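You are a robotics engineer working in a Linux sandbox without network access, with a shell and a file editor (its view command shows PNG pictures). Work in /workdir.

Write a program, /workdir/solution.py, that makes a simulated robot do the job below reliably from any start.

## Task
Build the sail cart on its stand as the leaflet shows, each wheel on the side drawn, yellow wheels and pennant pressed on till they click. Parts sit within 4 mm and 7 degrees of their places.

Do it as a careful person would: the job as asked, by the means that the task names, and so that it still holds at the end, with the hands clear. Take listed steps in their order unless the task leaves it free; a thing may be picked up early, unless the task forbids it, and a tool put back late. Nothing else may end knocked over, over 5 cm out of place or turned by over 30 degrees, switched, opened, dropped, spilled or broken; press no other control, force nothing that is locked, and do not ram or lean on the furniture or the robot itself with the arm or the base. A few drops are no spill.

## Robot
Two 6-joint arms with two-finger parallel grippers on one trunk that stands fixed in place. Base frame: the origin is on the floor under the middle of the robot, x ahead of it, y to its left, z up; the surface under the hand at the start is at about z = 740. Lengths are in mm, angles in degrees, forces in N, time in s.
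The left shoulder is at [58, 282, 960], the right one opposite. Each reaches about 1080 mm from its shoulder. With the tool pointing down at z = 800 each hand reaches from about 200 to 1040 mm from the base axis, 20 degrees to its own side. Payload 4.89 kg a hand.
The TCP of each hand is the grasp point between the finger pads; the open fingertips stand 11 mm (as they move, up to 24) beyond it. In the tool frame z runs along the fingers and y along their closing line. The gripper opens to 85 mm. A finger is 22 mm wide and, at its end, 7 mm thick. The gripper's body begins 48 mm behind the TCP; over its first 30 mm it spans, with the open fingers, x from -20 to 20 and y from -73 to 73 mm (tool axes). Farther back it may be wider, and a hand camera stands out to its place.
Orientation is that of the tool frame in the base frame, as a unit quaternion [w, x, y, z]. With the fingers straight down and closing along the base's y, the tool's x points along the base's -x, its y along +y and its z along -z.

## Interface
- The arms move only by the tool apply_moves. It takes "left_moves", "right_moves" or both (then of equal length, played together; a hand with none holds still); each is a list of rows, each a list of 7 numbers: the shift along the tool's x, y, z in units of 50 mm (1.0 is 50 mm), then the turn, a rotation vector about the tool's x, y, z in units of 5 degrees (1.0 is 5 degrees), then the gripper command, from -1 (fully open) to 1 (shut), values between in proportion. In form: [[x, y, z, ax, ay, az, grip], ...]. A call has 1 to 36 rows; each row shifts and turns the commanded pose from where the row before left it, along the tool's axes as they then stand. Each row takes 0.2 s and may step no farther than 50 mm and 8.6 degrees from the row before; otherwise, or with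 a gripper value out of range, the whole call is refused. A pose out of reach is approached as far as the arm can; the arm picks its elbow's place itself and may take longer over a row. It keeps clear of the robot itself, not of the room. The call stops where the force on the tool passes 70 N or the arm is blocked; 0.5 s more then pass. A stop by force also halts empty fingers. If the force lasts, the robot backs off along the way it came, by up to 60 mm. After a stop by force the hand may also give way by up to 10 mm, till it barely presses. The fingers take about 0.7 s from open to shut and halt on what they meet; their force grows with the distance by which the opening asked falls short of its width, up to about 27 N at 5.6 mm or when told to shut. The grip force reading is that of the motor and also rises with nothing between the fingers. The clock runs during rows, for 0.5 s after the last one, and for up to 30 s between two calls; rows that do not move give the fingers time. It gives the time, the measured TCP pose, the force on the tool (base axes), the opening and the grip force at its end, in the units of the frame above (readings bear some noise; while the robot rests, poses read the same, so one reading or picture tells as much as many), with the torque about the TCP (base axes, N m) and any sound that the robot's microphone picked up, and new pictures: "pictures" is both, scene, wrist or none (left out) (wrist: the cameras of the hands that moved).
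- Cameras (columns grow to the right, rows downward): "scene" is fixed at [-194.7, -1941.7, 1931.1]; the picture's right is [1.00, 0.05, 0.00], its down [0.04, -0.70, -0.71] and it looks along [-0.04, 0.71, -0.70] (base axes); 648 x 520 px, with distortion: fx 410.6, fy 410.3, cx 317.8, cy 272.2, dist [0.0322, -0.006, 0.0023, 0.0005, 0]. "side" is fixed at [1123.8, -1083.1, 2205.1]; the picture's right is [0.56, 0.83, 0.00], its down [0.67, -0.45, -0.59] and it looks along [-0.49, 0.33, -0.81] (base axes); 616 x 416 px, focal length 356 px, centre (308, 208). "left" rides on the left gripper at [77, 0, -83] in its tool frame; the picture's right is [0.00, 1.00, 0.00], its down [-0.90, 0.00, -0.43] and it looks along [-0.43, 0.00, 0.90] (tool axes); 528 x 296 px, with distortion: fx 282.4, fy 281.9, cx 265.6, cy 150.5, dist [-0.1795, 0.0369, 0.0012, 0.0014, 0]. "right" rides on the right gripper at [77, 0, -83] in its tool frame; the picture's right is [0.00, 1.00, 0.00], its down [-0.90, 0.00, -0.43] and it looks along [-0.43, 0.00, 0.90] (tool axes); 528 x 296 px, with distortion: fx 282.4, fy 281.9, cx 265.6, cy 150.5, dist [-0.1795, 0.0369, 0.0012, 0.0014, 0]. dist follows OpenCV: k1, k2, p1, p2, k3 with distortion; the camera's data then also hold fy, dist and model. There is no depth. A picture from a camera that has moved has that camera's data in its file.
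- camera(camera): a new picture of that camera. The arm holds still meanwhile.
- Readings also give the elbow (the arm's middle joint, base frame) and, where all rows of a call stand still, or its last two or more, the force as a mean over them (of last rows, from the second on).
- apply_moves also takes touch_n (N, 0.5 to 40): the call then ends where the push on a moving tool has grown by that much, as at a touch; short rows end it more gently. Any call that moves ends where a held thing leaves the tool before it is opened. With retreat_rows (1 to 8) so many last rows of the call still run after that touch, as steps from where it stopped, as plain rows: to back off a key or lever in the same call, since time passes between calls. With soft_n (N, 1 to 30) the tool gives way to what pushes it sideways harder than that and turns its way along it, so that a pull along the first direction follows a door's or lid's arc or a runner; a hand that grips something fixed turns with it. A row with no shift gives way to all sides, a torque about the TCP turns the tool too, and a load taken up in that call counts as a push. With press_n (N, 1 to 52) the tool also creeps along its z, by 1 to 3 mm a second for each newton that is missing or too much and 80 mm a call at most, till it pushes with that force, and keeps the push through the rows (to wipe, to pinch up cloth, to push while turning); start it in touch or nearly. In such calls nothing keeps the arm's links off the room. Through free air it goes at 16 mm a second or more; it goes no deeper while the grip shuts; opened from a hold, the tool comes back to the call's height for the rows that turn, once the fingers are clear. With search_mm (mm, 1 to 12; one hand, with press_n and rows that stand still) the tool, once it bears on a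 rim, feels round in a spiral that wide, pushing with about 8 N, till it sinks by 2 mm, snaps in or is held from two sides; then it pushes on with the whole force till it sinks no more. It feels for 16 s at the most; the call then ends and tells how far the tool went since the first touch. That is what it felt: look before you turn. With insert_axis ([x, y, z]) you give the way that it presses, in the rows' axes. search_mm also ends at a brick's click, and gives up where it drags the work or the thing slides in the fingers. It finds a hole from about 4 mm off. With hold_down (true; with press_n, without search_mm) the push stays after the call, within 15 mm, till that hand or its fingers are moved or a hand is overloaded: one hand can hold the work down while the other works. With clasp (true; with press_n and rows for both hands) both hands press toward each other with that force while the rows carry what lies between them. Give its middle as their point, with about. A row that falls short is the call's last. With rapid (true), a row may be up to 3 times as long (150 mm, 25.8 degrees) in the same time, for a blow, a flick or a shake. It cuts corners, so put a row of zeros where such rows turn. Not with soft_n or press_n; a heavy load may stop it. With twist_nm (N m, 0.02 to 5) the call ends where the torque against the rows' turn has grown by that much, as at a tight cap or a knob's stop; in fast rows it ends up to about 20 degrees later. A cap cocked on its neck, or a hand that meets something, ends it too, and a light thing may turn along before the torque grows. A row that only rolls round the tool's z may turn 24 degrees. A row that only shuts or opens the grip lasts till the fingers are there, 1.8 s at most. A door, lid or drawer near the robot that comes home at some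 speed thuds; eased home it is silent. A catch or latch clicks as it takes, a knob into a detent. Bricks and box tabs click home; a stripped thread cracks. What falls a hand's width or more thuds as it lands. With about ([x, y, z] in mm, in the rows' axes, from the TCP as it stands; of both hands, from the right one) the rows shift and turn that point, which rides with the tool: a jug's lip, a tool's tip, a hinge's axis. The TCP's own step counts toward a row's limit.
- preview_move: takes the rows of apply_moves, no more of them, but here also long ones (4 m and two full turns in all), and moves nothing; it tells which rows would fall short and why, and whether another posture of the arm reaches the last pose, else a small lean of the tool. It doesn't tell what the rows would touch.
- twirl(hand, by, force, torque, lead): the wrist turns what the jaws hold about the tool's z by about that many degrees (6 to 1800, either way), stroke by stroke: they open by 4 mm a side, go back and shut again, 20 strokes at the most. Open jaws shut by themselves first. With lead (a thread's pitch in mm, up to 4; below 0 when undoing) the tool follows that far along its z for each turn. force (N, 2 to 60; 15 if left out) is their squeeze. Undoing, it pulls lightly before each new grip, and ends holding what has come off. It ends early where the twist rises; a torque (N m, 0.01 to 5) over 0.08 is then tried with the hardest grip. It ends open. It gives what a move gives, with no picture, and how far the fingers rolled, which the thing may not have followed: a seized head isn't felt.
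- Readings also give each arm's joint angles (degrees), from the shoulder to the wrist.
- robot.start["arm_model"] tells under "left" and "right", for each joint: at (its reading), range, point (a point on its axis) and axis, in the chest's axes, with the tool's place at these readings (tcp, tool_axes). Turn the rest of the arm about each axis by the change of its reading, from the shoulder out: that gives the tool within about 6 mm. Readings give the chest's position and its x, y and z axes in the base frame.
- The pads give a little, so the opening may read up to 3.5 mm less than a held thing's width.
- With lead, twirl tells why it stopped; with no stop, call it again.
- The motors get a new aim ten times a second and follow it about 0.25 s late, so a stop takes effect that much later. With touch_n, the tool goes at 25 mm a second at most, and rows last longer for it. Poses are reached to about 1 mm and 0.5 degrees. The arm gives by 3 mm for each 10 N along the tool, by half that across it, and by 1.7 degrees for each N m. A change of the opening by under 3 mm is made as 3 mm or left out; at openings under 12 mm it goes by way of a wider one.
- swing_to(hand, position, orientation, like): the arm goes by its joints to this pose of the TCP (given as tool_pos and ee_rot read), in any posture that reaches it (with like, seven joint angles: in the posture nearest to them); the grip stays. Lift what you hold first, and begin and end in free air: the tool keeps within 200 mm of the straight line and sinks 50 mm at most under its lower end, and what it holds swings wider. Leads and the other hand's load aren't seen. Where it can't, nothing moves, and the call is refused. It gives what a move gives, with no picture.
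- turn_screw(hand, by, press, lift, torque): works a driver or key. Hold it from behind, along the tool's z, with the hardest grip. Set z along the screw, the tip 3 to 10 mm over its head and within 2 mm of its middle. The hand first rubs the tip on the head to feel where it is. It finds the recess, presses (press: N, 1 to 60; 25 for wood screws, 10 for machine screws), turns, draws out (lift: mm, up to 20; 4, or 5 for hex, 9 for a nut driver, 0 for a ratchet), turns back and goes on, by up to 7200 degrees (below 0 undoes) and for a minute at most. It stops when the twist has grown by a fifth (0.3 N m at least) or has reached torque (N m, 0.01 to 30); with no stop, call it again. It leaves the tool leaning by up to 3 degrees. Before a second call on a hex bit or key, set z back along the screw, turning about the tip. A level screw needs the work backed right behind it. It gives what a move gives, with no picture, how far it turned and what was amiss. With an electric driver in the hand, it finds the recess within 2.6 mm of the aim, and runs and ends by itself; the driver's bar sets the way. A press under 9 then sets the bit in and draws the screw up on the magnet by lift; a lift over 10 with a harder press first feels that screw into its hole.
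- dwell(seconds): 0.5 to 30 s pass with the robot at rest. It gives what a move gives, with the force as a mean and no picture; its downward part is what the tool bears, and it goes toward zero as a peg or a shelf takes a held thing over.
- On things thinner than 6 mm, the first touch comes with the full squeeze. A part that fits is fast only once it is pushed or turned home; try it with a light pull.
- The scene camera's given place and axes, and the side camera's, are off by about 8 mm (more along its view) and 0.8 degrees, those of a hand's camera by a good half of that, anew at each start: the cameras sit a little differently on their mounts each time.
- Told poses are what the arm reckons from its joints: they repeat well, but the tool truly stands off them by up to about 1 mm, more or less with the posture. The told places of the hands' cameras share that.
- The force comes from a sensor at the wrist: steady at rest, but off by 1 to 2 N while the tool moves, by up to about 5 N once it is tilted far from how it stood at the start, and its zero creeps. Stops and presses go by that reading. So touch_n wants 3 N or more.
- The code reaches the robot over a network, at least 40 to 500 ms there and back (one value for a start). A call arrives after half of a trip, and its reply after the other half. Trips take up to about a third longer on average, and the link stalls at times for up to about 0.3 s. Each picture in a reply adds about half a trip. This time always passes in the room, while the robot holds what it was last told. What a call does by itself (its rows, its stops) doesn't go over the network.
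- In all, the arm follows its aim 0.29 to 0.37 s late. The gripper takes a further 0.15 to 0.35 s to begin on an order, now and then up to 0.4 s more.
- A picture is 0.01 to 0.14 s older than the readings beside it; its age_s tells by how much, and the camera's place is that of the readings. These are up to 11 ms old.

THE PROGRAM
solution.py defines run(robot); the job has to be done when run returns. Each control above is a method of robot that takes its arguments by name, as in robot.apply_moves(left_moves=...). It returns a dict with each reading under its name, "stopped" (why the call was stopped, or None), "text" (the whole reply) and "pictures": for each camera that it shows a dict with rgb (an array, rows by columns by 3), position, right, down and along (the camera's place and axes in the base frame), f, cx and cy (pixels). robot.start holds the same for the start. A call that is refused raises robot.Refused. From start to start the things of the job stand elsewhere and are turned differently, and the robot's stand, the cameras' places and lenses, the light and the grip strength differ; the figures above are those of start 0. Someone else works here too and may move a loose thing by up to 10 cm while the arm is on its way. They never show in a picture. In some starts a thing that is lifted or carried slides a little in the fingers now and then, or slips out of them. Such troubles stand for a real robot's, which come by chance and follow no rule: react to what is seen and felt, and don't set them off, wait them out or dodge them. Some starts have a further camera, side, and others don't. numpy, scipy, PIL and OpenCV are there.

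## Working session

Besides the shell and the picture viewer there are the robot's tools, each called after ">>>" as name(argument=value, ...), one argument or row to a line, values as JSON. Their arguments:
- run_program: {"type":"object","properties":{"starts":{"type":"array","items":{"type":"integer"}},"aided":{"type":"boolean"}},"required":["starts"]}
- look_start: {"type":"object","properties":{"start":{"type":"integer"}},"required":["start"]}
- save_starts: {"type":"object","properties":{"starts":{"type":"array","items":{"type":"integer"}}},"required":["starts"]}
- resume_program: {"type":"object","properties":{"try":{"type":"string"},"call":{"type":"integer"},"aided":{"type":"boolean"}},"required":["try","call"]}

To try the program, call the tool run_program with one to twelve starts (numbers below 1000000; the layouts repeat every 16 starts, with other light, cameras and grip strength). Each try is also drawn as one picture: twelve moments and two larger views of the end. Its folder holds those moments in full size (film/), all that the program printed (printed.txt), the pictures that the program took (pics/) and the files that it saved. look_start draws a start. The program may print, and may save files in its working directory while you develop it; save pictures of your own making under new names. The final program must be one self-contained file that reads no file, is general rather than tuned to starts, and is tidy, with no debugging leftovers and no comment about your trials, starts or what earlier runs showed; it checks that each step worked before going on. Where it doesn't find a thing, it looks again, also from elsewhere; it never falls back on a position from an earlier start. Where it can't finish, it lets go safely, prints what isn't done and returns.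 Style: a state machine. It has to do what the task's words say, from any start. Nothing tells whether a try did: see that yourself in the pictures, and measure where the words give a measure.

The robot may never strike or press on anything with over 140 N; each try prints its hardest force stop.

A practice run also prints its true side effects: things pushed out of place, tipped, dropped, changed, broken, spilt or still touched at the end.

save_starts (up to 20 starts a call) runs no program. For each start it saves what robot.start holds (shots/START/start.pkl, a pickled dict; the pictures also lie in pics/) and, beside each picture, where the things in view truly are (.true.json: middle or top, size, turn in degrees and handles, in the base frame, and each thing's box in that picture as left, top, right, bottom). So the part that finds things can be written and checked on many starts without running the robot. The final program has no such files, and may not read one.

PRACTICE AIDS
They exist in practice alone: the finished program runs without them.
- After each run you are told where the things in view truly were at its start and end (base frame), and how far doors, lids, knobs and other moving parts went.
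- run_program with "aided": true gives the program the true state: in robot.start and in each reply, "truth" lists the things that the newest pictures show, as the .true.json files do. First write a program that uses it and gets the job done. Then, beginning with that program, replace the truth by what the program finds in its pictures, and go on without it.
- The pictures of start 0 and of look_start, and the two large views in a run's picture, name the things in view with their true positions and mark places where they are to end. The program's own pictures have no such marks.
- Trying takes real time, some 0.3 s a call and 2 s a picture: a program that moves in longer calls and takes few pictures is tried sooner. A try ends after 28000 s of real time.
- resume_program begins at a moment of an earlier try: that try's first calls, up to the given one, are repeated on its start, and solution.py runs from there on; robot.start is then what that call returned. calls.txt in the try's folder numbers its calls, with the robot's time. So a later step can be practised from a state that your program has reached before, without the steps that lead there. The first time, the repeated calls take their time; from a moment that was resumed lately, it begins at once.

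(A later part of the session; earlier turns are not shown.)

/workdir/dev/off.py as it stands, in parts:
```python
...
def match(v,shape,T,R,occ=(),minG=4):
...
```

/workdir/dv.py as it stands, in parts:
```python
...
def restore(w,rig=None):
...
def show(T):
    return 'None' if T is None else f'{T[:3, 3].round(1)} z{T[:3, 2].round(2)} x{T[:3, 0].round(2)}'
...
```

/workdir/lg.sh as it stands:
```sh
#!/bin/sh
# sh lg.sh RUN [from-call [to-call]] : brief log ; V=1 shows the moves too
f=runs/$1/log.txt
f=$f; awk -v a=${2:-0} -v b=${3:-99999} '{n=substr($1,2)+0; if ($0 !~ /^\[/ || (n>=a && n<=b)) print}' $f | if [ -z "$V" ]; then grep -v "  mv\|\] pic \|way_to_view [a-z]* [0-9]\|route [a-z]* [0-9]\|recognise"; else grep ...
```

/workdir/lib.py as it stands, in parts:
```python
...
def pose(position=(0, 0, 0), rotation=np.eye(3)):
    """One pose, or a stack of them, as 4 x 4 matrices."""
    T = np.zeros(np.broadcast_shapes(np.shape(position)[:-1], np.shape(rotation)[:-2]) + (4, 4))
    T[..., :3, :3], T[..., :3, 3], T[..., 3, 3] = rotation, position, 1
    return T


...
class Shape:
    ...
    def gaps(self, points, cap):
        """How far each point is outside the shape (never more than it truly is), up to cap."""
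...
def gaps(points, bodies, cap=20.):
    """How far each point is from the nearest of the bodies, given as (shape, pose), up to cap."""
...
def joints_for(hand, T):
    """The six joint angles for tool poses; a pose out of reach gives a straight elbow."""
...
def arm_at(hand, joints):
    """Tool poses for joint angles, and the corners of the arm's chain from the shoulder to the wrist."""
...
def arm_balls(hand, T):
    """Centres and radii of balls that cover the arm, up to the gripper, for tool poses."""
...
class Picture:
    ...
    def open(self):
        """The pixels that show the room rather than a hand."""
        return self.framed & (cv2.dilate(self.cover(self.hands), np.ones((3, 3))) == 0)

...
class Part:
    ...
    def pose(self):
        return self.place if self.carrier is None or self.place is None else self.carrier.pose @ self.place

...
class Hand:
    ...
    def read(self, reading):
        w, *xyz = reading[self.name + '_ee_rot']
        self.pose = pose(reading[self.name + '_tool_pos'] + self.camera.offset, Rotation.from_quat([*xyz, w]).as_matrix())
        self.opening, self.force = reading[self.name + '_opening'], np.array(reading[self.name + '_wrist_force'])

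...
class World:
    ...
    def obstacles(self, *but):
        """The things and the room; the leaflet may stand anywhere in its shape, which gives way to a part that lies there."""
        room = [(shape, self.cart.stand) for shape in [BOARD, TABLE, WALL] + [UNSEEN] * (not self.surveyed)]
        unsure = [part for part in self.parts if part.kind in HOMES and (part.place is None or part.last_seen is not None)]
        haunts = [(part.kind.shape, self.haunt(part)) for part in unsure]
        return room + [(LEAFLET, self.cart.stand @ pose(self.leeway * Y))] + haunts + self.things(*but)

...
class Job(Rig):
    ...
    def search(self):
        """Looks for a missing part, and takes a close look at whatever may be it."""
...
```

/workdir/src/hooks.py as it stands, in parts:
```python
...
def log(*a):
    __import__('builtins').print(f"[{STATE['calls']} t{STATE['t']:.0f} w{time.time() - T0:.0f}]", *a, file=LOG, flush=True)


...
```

View /workdir/v/a.png

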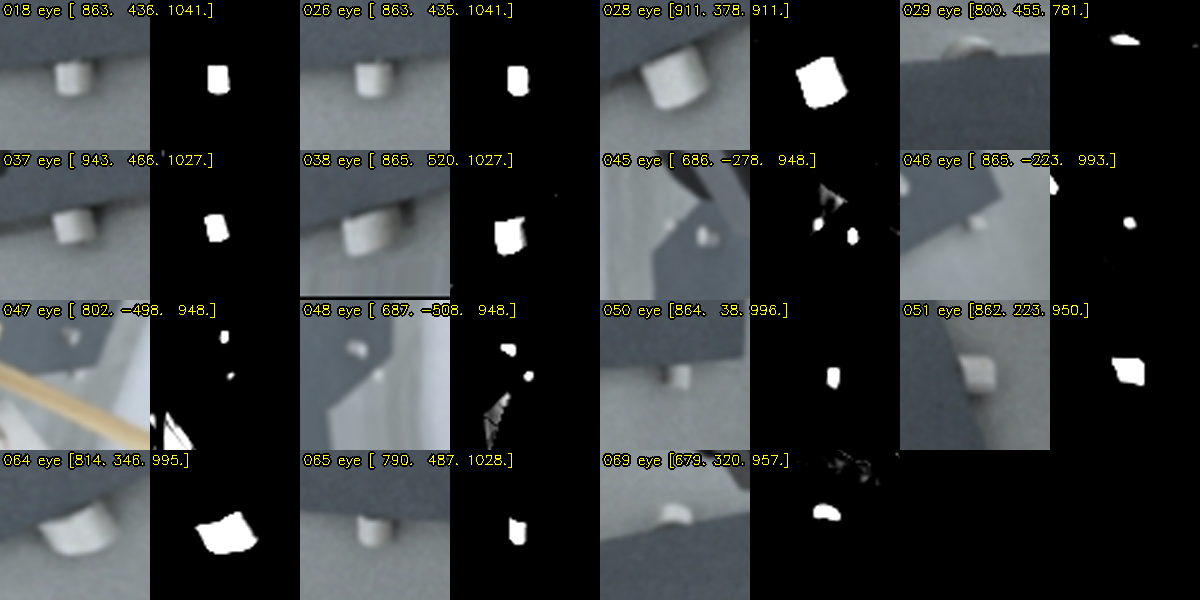

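```bash
cd /workdir; V=1 W=200 sh lg.sh 019_start114 96 104 | grep -v "moved\|recog"; grep -c "leant" runs/01[6-9]_start*/log.txt | grep -v ":0"; grep "leant" runs/01[6-9]_start*/log.txt | cut -c1-150; sed -n 1,63p src/3_kin.py
```

```text
[96] pic 29 left
[96] relocate bead 0.32 [950.8 397.6 757.5] z[0.01 1. 0. ] x[ 0. -0. 1.] (0.6s)
[98] mv l 11 [955.5 62.31 851.17] err [-0.21 0.12 2.43] 0.3 F [ 1.4 0.6 -1.2] op 85.2
[98] TEXT the left forearm leant on something, up to 8 N
[99] pic 30 left
[101] mv l 28 [963. 48.71 806.77] err [-0. -0.12 -0.82] 0.4 F [ 1.5 0.4 -0.9] op 85.2
[101] TEXT the left forearm leant on something, up to 10 N
[102] pic 31 left
[102] relocate bead 0.41 [1024.5 34.1 771.6] z[-0.01 -0.09 1. ] x[0.02 1. 0.09] (0.2s)
[104] mv l 21 [662.6 51.91 931.67] err [-0.4 0.87 -0.11] 0.2 F [-0.3 -1. -0.5] op 85.2
runs/016_start42/log.txt:2
runs/017_start39/log.txt:6
runs/018_start103/log.txt:1
runs/018_start104/log.txt:3
runs/018_start106/log.txt:10
runs/019_start114/log.txt:2
runs/019_start116/log.txt:6
runs/016_start42/log.txt:[213 t429 w542]   TEXT the right forearm leant on something, up to 8 N
runs/016_start42/log.txt:[215 t435 w547]   TEXT the right forearm leant on something, up to 8 N
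runs/017_start39/log.txt:[315 t735 w988]   TEXT the right forearm leant on something, up to 8 N
runs/017_start39/log.txt:[316 t736 w992]   TEXT the right forearm leant on something, up to 8 N
runs/017_start39/log.txt:[317 t738 w996]   TEXT the right forearm leant on something, up to 7 N
runs/017_start39/log.txt:[318 t740 w1001]   TEXT the right forearm leant on something, up to 7 N
runs/017_start39/log.txt:[320 t745 w1013]   TEXT the right forearm leant on something, up to 8 N
runs/017_start39/log.txt:[322 t750 w1022]   TEXT the right forearm leant on something, up to 6 N
runs/018_start103/log.txt:[1265 t2842 w2698]   TEXT the left forearm leant on something, up to 4 N
runs/018_start104/log.txt:[1104 t2500 w2367]   TEXT the left forearm leant on something, up to 26 N
runs/018_start104/log.txt:[1105 t2502 w2370]   TEXT the left forearm leant on something, up to 29 N
runs/018_start104/log.txt:[1106 t2504 w2372]   TEXT the left forearm leant on something, up to 27 N
runs/018_start106/log.txt:[1196 t2320 w2527]   TEXT the right forearm leant on something, up to 28 N
runs/018_start106/log.txt:[1199 t2325 w2536]   TEXT the right forearm leant on something, up to 28 N
runs/018_start106/log.txt:[1201 t2327 w2539]   TEXT the right forearm leant on something, up to 27 N
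runs/018_start106/log.txt:[1203 t2336 w2551]   TEXT the right forearm leant on something, up to 27 N
runs/018_start106/log.txt:[1204 t2337 w2552]   TEXT the right forearm leant on something, up to 27 N
runs/018_start106/log.txt:[1207 t2339 w2556]   TEXT the right forearm leant on something, up to 27 N
runs/018_start106/log.txt:[1208 t2341 w2559]   TEXT the right forearm leant on something, up to 27 N
runs/018_start106/log.txt:[1209 t2343 w2563]   TEXT the right forearm leant on something, up to 27 N
runs/018_start106/log.txt:[1210 t2345 w2565]   TEXT the right forearm leant on something, up to 29 N
runs/018_start106/log.txt:[1211 t2347 w2567]   TEXT the right forearm leant on something, up to 30 N
runs/019_start114/log.txt:[98 t208 w218]   TEXT the left forearm leant on something, up to 8 N
runs/019_start114/log.txt:[101 t215 w225]   TEXT the left forearm leant on something, up to 10 N
runs/019_start116/log.txt:[194 t371 w395]   TEXT the right forearm leant on something, up to 9 N
runs/019_start116/log.txt:[195 t373 w398]   TEXT the right forearm leant on something, up to 14 N
runs/019_start116/log.txt:[196 t375 w401]   TEXT the right forearm leant on something, up to 17 N
runs/019_start116/log.txt:[197 t377 w404]   TEXT the right forearm leant on something, up to 17 N
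runs/019_start116/log.txt:[199 t382 w414]   TEXT the right forearm leant on something, up to 21 N
runs/019_start116/log.txt:[201 t386 w419]   TEXT the right forearm leant on something, up to 15 N


# ---------------------------------------------------------------- the arms' kinematics

SIDE = {'left': 1, 'right': -1}
OTHER = {'left': 'right', 'right': 'left'}
UPPER_ARM, FOREARM, WRIST_LINK, WRIST_OFFSET, HAND_LENGTH = 425., 392., 100., 134., 242.
JOINT_LOW, JOINT_HIGH = np.array([-100, -60, 16, 15, 18, -171]), np.array([60, 105, 155, 262, 144, 171])


def shoulder(hand):
    return np.array([60., 420. * SIDE[hand], 960.])


def joints_for(hand, T):
    """The six joint angles for tool poses; a pose out of reach gives a straight elbow."""
    s, x, z = SIDE[hand], T[..., :3, 0], T[..., :3, 2]
    w = T[..., :3, 3] - HAND_LENGTH * z - shoulder(hand)
    out = np.sqrt(np.maximum(w[..., 0] ** 2 + w[..., 1] ** 2 - WRIST_OFFSET ** 2, 1))
    heading = np.arctan2(w[..., 1], w[..., 0]) + s * np.arctan2(WRIST_OFFSET, out)
    ahead = np.stack([np.cos(heading), np.sin(heading), 0 * heading], -1)
    across = np.cross(Z, ahead)
    wrist = unit(np.cross(z, across))
    r, h = out - WRIST_LINK * (wrist * ahead).sum(-1), w[..., 2] - WRIST_LINK * wrist[..., 2]
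    elbow = np.arccos(np.clip((r * r + h * h - UPPER_ARM ** 2 - FOREARM ** 2) / (2 * UPPER_ARM * FOREARM), -1, 1))
    lift = np.arctan2(r, h) - np.arctan2(FOREARM * np.sin(elbow), UPPER_ARM + FOREARM * np.cos(elbow))
    pitch = lift + elbow - np.arctan2(-wrist[..., 2], (wrist * ahead).sum(-1))
    swing = np.pi / 2 + np.arcsin(np.clip(s * (z * across).sum(-1), -1, 1))
    roll = np.arctan2(s * (np.cross(wrist, x) * z).sum(-1), -(wrist * x).sum(-1))
    return np.degrees(np.stack([-s * heading, lift, elbow, pitch, swing, roll], -1))


def arm_at(hand, joints):
    """Tool poses for joint angles, and the corners of the arm's chain from the shoulder to the wrist."""
    s = SIDE[hand]
    base, lift, elbow, pitch, swing, roll = np.moveaxis(np.radians(joints), -1, 0)[..., None]
    ahead = np.cos(base) * X - s * np.sin(base) * Y
    across = np.cross(Z, ahead)
    wrist = np.cos(lift + elbow - pitch) * ahead - np.sin(lift + elbow - pitch) * Z
    z = np.sin(swing) * np.cross(across, wrist) - s * np.cos(swing) * across
    x = -np.cos(roll) * wrist + s * np.sin(roll) * np.cross(z, wrist)
    inward = -s * WRIST_OFFSET * across
    chain = np.cumsum(np.stack([shoulder(hand) + inward, UPPER_ARM * (np.sin(lift) * ahead + np.cos(lift) * Z), -inward,
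                                FOREARM * (np.sin(lift + elbow) * ahead + np.cos(lift + elbow) * Z), inward,
                                WRIST_LINK * wrist], -2), -2)
    return pose(chain[..., 5, :] + HAND_LENGTH * z, np.stack([x, np.cross(z, x), z], -1)), chain


def strain(hand, T):
    """A cost that grows as tool poses come near the joints' limits, and is infinite beyond them."""
    joints = joints_for(hand, T)
    slack = np.minimum(joints - JOINT_LOW, JOINT_HIGH - joints)
    return np.where((slack > 0).all(-1), (np.maximum(1 - slack / 22, 0) ** 2).sum(-1), np.inf)


def arm_balls(hand, T):
    """Centres and radii of balls that cover the arm, up to the gripper, for tool poses."""
    chain = arm_at(hand, joints_for(hand, T))[1]
    chain = np.concatenate([chain, apply(T, [[0, 0, -200]])], -2)
    links = [(0, 1, 11, 60), (0, 1, 3, 62), (0, 1, 11, 48), (-0.1, 1, 4, 47), (-0.2, 1, 4, 47), (-0.6, 1, 3, 46)]
    centres = [chain[..., i, None, :] + np.linspace(a, b, n)[:, None] * (chain[..., i + 1, None, :] - chain[..., i, None, :])
               for i, (a, b, n, _) in enumerate(links)]
    return np.concatenate(centres, -2), np.concatenate([np.full(n, float(r)) for _, _, n, r in links])
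```

View /workdir/runs/019_start114/film.png

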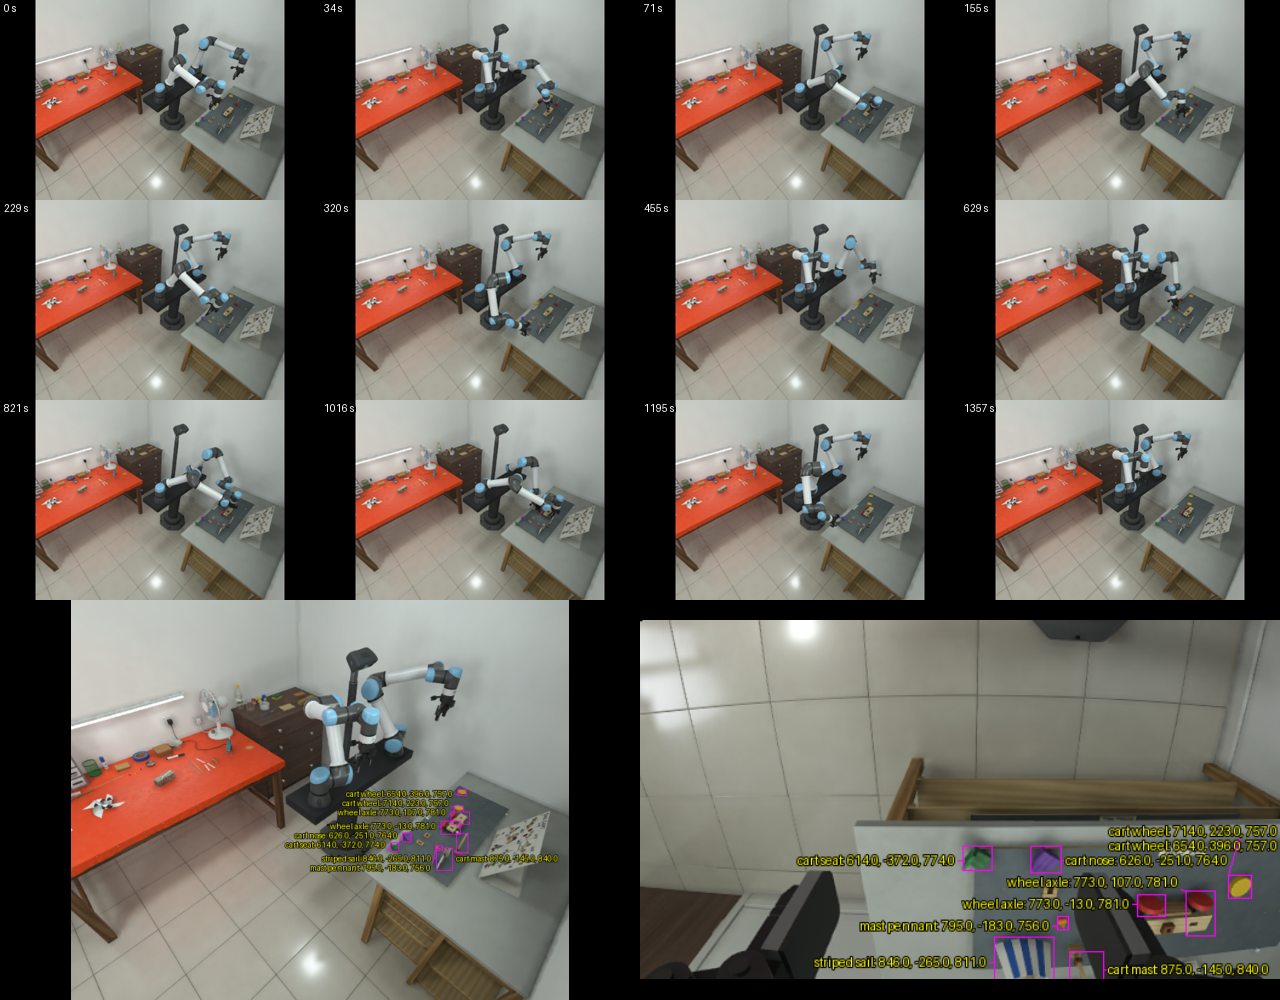

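```bash
cd /workdir; cat > t31.py <<'E'
from dv import *
import re,sys
for run in sorted(glob.glob('runs/01[0-9]_start*')+glob.glob('runs/02[0-9]_start*')):
    try: log=open(run+'/log.txt').read().split('\n')
    except: continue
    ev=[(int(re.match(r'\[(\d+)',l)[1]),re.search(r'the (left|right) (\w+( \w+)?) leant.*?(\d+) N',l)) for l in log if 'leant' in l]
    if not ev: continue
    print(run,[(n,m[1][0],m[2],m[4]) for n,m in ev][:12])
    lo,hi=ev[0][0],ev[-1][0]
    st=[l for l in log if 'STATE' in l and int(re.match(r'\[(\d+)',l)[1])<lo][-1]; print('   ',st)
    for f in sorted(glob.glob(run+'/p*.pkl')):
        d=pickle.load(open(f,'rb'))
        if any(n<d['call']<=n+1 for n,_ in ev):
            h=ev[0][1][1]; T=d['world']['hands'][h=='right'][0]; o=d['world']['hands'][h!='right'][0]
            print('   pic',f[-7:-4],d['call'],d['hand'],show(T),joints_for(h,T).round(),'other',o[:3,3].round())
E
python3 t31.py
```

```text
runs/012_start12 [(74, 'l', 'forearm', '25'), (75, 'l', 'forearm', '10'), (109, 'l', 'forearm', '31'), (144, 'l', 'forearm', '69'), (146, 'l', 'forearm', '71')]
    [39 t118 w120] STATE search sail#9
   pic 065 145 left [532.5 606.1 935.1] z[ 0.31 -0.03 -0.95] x[ 0.95 -0.08  0.31] [-44.   2. 126. 140.  77. 133.] other [ 381. -481. 1080.]
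   pic 066 147 left [464.2 391.1 937.6] z[ 0.32 -0.02 -0.95] x[ 0.94 -0.08  0.32] [-20. -15. 142. 144.  82. 156.] other [ 380. -480. 1081.]
runs/014_start4 [(317, 'r', 'forearm', '6'), (319, 'r', 'forearm', '8'), (321, 'r', 'forearm', '7')]
    [313 t576 w685] STATE hand_over bead#3
   pic 068 318 right [636.8 316.3 848.7] z[ 0.65  0.63 -0.42] x[-0.58  0.06 -0.81] [ 44.  66.  70. 200.  90.  26.] other [690. 376. 814.]
   pic 069 322 right [650.6 321.9 826.3] z[ 0.3   0.67 -0.68] x[-0.58 -0.43 -0.69] [ 38.  63.  64. 170.  70.   1.] other [691. 376. 814.]
runs/016_start42 [(213, 'r', 'forearm', '8'), (215, 'r', 'forearm', '8')]
    [207 t419 w527] STATE hand_over bead#2
   pic 049 216 right [797.9 256.4 826.2] z[ 0.4   0.57 -0.72] x[0.21 0.71 0.67] [ 31.  70.  46. 157.  74. 149.] other [829. 313. 812.]
runs/017_start39 [(315, 'r', 'forearm', '8'), (316, 'r', 'forearm', '8'), (317, 'r', 'forearm', '7'), (318, 'r', 'forearm', '7'), (320, 'r', 'forearm', '8'), (322, 'r', 'forearm', '6')]
    [304 t713 w958] STATE hand_over bead#2
runs/018_start103 [(1265, 'l', 'forearm', '4')]
    [1256 t2820 w2683] STATE pick pennant#10
runs/018_start104 [(1104, 'l', 'forearm', '26'), (1105, 'l', 'forearm', '29'), (1106, 'l', 'forearm', '27')]
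    [1096 t2479 w2356] STATE pick pennant#10
runs/018_start106 [(1196, 'r', 'forearm', '28'), (1199, 'r', 'forearm', '28'), (1201, 'r', 'forearm', '27'), (1203, 'r', 'forearm', '27'), (1204, 'r', 'forearm', '27'), (1207, 'r', 'forearm', '27'), (1208, 'r', 'forearm', '27'), (1209, 'r', 'forearm', '27'), (1210, 'r', 'forearm', '29'), (1211, 'r', 'forearm', '30')]
    [1191 t2296 w2491] STATE carry yellow wheel#5
   pic 243 1197 right [767.2 285.3 827.2] z[ 0.5   0.71 -0.5 ] x[0.04 0.55 0.83] [ 33.  73.  52. 183.  71. 152.] other [ 339.  400. 1199.]
   pic 244 1200 left [767.2 285.3 827.1] z[ 0.5   0.71 -0.5 ] x[0.04 0.55 0.83] [ 33.  73.  52. 183.  71. 152.] other [783. 309. 880.]
   pic 245 1205 left [767.2 285.3 827. ] z[ 0.5   0.71 -0.5 ] x[0.04 0.55 0.83] [ 33.  73.  52. 183.  71. 152.] other [785. 329. 842.]
runs/019_start114 [(98, 'l', 'forearm', '8'), (101, 'l', 'forearm', '10')]
    [61 t118 w154] STATE search bead#3
   pic 030 99 left [955.5  62.3 851.2] z[ 0.73 -0.37 -0.57] x[-0.24  0.64 -0.73] [ 10.  64.  63. 181.  77. -37.] other [ 340. -399. 1201.]
   pic 031 102 left [963.   48.7 806.8] z[ 0.76  0.16 -0.62] x[ 0.43 -0.85  0.3 ] [ 20.  73.  46. 167. 115. 134.] other [ 341. -399. 1201.]
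runs/019_start116 [(194, 'r', 'forearm', '9'), (195, 'r', 'forearm', '14'), (196, 'r', 'forearm', '17'), (197, 'r', 'forearm', '17'), (199, 'r', 'forearm', '21'), (201, 'r', 'forearm', '15')]
    [182 t354 w380] STATE hand_over axle#1
```

```bash
cd /workdir; cat > t32.py <<'E'
from dv import *
for run,k,h in [('014_start4',68,'right'),('014_start4',69,'right'),('016_start42',49,'right'),('018_start106',243,'right'),('019_start114',30,'left'),('019_start114',31,'left')]:
    w=pickle.load(open(f'runs/{run}/p{k:03d}.pkl','rb'))['world']; rig=restore(w)
    for p in rig.parts: p.last_seen=None
    hand=rig.right if h=='right' else rig.left
    ch=arm_at(h,joints_for(h,hand.pose))[1]; B,R=arm_balls(h,hand.pose[None]); B=B[0]
    print(run,k,'stand',rig.cart.stand[:3,3].round()); print(ch.round())
    names={id(v):k for k,v in vars(__import__('lib')).items() if isinstance(v,Shape)}
    names.update({id(p.kind.shape):p.kind.name for p in rig.parts})
    g=[((gaps(B,[b],200)-R),names.get(id(b[0]))) for b in rig.obstacles()]
    print([(round(x.min()),int(x.argmin()),n) for x,n in sorted(g,key=lambda t:t[0].min())[:4]])
E
python3 t32.py; for s in 017_start39:315 018_start104:1104 019_start116:194; do r=${s%:*}; n=${s#*:}; V=1 W=150 sh lg.sh $r $((n-2)) $((n+8)) | grep -v moved; done
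```

```text
014_start4 68 stand [626.  95. 799.]
[[ -32. -323.  960.]
 [ 248.  -56. 1136.]
 [ 340. -153. 1136.]
 [ 541.   38.  859.]
 [ 448.  135.  859.]
 [ 478.  164.  950.]]
[(12, 25, 'axle'), (34, 25, 'CHASSIS'), (38, 25, 'STAND'), (44, 29, 'BOARD')]
014_start4 69 stand [626.  95. 799.]
[[ -23. -315.  960.]
 [ 273.  -80. 1154.]
 [ 356. -185. 1154.]
 [ 604.   10.  921.]
 [ 520.  115.  921.]
 [ 577.  160.  991.]]
[(70, 26, 'axle'), (71, 26, 'CHASSIS'), (74, 29, 'axle'), (84, 26, 'STAND')]
016_start42 49 stand [775. 145. 799.]
[[  -9. -305.  960.]
 [ 334. -100. 1106.]
 [ 403. -215. 1106.]
 [ 705.  -34.  934.]
 [ 636.   81.  934.]
 [ 700.  120. 1000.]]
[(90, 26, 'seat'), (96, 27, 'axle'), (112, 25, 'mast'), (115, 26, 'CHASSIS')]
018_start106 243 stand [775. 145. 799.]
[[ -12. -307.  960.]
 [ 330.  -88. 1085.]
 [ 402. -201. 1085.]
 [ 674.  -27.  862.]
 [ 601.   86.  862.]
 [ 645.  114.  947.]]
[(17, 24, 'seat'), (48, 29, 'BOARD'), (48, 29, 'LABEL'), (53, 24, 'HOLDERS')]
019_start114 30 stand [775.  45. 799.]
[[  36.  288.  960.]
 [ 412.  219. 1144.]
 [ 437.  351. 1144.]
 [ 745.  294.  908.]
 [ 720.  162.  908.]
 [ 778.  151.  989.]]
[(15, 24, 'axle'), (60, 29, 'CHASSIS'), (86, 29, 'STAND'), (94, 29, 'BOARD')]
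019_start114 31 stand [775.  45. 799.]
[[  13.  294.  960.]
 [ 395.  152. 1081.]
 [ 442.  278. 1081.]
 [ 760.  159.  885.]
 [ 714.   34.  885.]
 [ 778.   10.  958.]]
[(39, 29, 'CHASSIS'), (43, 29, 'STAND'), (69, 25, 'axle'), (73, 29, 'BOARD')]
[313] pic 68 left
[313] relocate bead 0.65 [727.7 140.8 792.8] z[-0.28 0.65 0.7 ] x[-0.94 -0.05 -0.33] (0.6s)
[314] mv r 3 [739.3 116.48 810.41] err [-0.4 0. 0.16] 0.3 F [ 0.5 -1.2 -1. ] op 24.5
[315] mv r 6 {'touch_n': 5} [735.8 125.58 802.01] err [0.58 0.33 1.71] 0.3 F [-1.1 -0.6 -1.1] op 24.5
[315] TEXT the right forearm leant on something, up to 8 N
[316] mv r 1 [734.8 125.78 802.01] err [-0.42 0.53 1.71] 0.2 F [-1.7 -0.7 -1.1] op 13.6
[316] TEXT the right forearm leant on something, up to 8 N
[317] mv l 1 [719.9 162.52 813.79] err [0.01 0.35 0.2 ] 0.1 F [-1.5 -1.3 0.8] op 22.9
[317] TEXT the right forearm leant on something, up to 7 N
[318] mv l 6 [711.8 188.72 839.49] err [0.38 0.03 0.04] 0.1 F [-1. -1.4 0.4] op 22.9
[318] TEXT the right forearm leant on something, up to 7 N
[318] STATE carry bead#2
[320] mv l 15 [ 339.1 398.42 1200.09] err [-0.9 -1.58 0.09] 0.3 F [ 0.6 -0.2 -0.1] op 22.9
[320] TEXT the right forearm leant on something, up to 8 N
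[320] plan_carry bead ('r (1, 7, 8.5) w14 z[ 0.5 -0.9 -0. ] c0.5 lean1', None) (0.0s)
[322] mv r 18 [753.1 -64.82 801.51] err [0.77 0.36 0.8 ] 0.2 F [ 0.6 -0.5 0.3] op 13.6
[322] TEXT the right forearm leant on something, up to 6 N
[322] STATE align bead#2
[323] mv l 1 [ 339.2 398.32 1200.09] err [-0.35 -0.89 0.05] 0.2 F [ 0.3 -0.3 0.2] op 85.2
[1102] pic 222 left
[1102] still_there pennant True (0.0s)
[1102] relocate pennant 0.86 [ 679.9 -174. 751.1] z[0. 0. 1.] x[-0.97 -0.24 0. ] (0.1s)
[1103] mv l 6 {'touch_n': 10} [ 680.85 -173.29 790.71] err [ 0.86 0.63 -0.86] 0.2 F [ 0.4 2.6 -0.4] op 27.9
[1104] mv l 4 {'touch_n': 8} [ 681.25 -175.59 785.71] err [ 1.3 -1.64 6.14] 0.3 F [0.5 2.3 0. ] op 27.9
[1104] TEXT the left forearm leant on something, up to 26 N
[1105] mv l 1 [ 681.15 -175.39 786.71] err [ 1.2 -1.44 7.14] 0.9 F [0.8 2.1 0.8] op 13.9
[1105] TEXT the left forearm leant on something, up to 29 N
[1106] mv l 4 [ 679.65 -174.09 799.11] err [-0.3 -0.14 -0.46] 0.3 F [ 0.7 2.1 -0.6] op 13.9
[1106] TEXT the left forearm leant on something, up to 27 N
[1106] STATE carry pennant#10
[1106] plan_carry pennant ('l (1, 6, 0) w14 z[-0. 0. -1.] c0.0 lean1', None) (0.0s)
[1108] mv l 22 [ 676.85 -23.19 1009.71] err [ 0.37 0.39 -0.67] 0.1 F [ 0.5 2.2 -0.8] op 13.9
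[1108] STATE align pennant#10
[1109] pic 223 left
[1109] route right None (0.9s)
[1111] mv r 13 [ 627.65 -57.01 1053.04] err [ 0.02 -0.49 -0.97] 0.2 F [0.6 0.3 0.4] op 85.2
[1112] pic 224 right
[192] pic 48 left
[192] relocate axle 0.83 [610.9 296.9 791.1] z[0.49 0.73 0.48] x[-0.59 -0.12 0.8 ] (0.1s)
[193] mv r 3 [602.84 282.41 807.6 ] err [-0.55 -0.02 0.25] 0.2 F [-2.2 -1.2 -1.4] op 62.5
[194] mv r 6 {'touch_n': 5} [609.34 293.11 801.3 ] err [0.16 0.23 1.23] 0.2 F [-2.3 -1.9 -1. ] op 62.5
[194] TEXT the right forearm leant on something, up to 9 N
[195] mv r 1 [609.54 293.11 801.9 ] err [0.36 0.23 1.83] 0.1 F [-3.2 -2.2 -0.7] op 51.7
[195] TEXT the right forearm leant on something, up to 14 N
[196] mv l 1 [649.06 353.29 832.42] err [-0.34 -0.4 0.04] 0.2 F [-0.6 2.4 1.9] op 16.0
[196] TEXT the right forearm leant on something, up to 17 N
[197] mv l 6 [665.26 376.09 858.12] err [-0.45 -0.08 -0.19] 0.2 F [-1.4 1.8 1.1] op 16.0
[197] TEXT the right forearm leant on something, up to 17 N
[197] STATE carry axle#1
[199] mv l 22 [ 340.46 400.79 1200.52] err [0.46 0.79 0.52] 0.3 F [-0.2 0. -0.5] op 16.0
[199] TEXT the right forearm leant on something, up to 21 N
[199] plan_carry axle ('r (0, 9, 0) w52 z[-0.7 -0.4 0.5] c0.4 lean33', None) (0.0s)
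[201] mv r 15 [484.24 150.71 791.9 ] err [-0.25 0.26 -0.07] 0.2 F [-0.2 -1.7 0.1] op 51.7
[201] TEXT the right forearm leant on something, up to 15 N
[201] STATE align axle#1
[202] mv l 1 [ 340.36 400.79 1200.42] err [0.13 0.4 0.16] 0.2 F [ 0.3 -0.1 0.2] op 85.1
```

```bash
cd /workdir; ls; wc -l src/*; cat build.sh
```

```text
bak
build.sh
crop.py
dev
dv.py
e.py
ed.py
fake.py
lg.sh
lib.py
log.txt
m1.py
m2.py
m3.py
m4.py
mk.sh
mont.py
pics
pv.py
rs.py
runs
shots
sm.sh
solution.py
src
start0
t1.py
t10.py
t11.py
t12.py
t13.py
t14.py
t15.py
t16.py
t17.py
t18.py
t19.py
t2.py
t20.py
t21.py
t22.py
t23.py
t24.py
t25.py
t26.py
t27.py
t28.py
t29.py
t3.py
t30.py
t31.py
t32.py
t4.py
t5.py
t6.py
t7.py
t8.py
t9.py
tr.py
v
x_drop.py
x_fine.py
x_order.py
x_prev.py
x_survey.py
   215 src/1_geo.py
   172 src/2_models.py
    63 src/3_kin.py
   361 src/4_vision.py
   316 src/5_world.py
   253 src/6_grasp.py
   302 src/7_rig.py
   489 src/8_job.py
   212 src/hooks.py
  2383 total
#!/bin/sh
# sh build.sh [dev [extra.py]] : concatenates the sources into solution.py and lib.py (for offline tests)
cd /workdir
cat src/[1-9]_*.py > lib.py
if [ "$1" = dev ]; then cat lib.py src/hooks.py $2 > solution.py; elif [ "$1" = final ]; then cp lib.py solution.py; fi
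```

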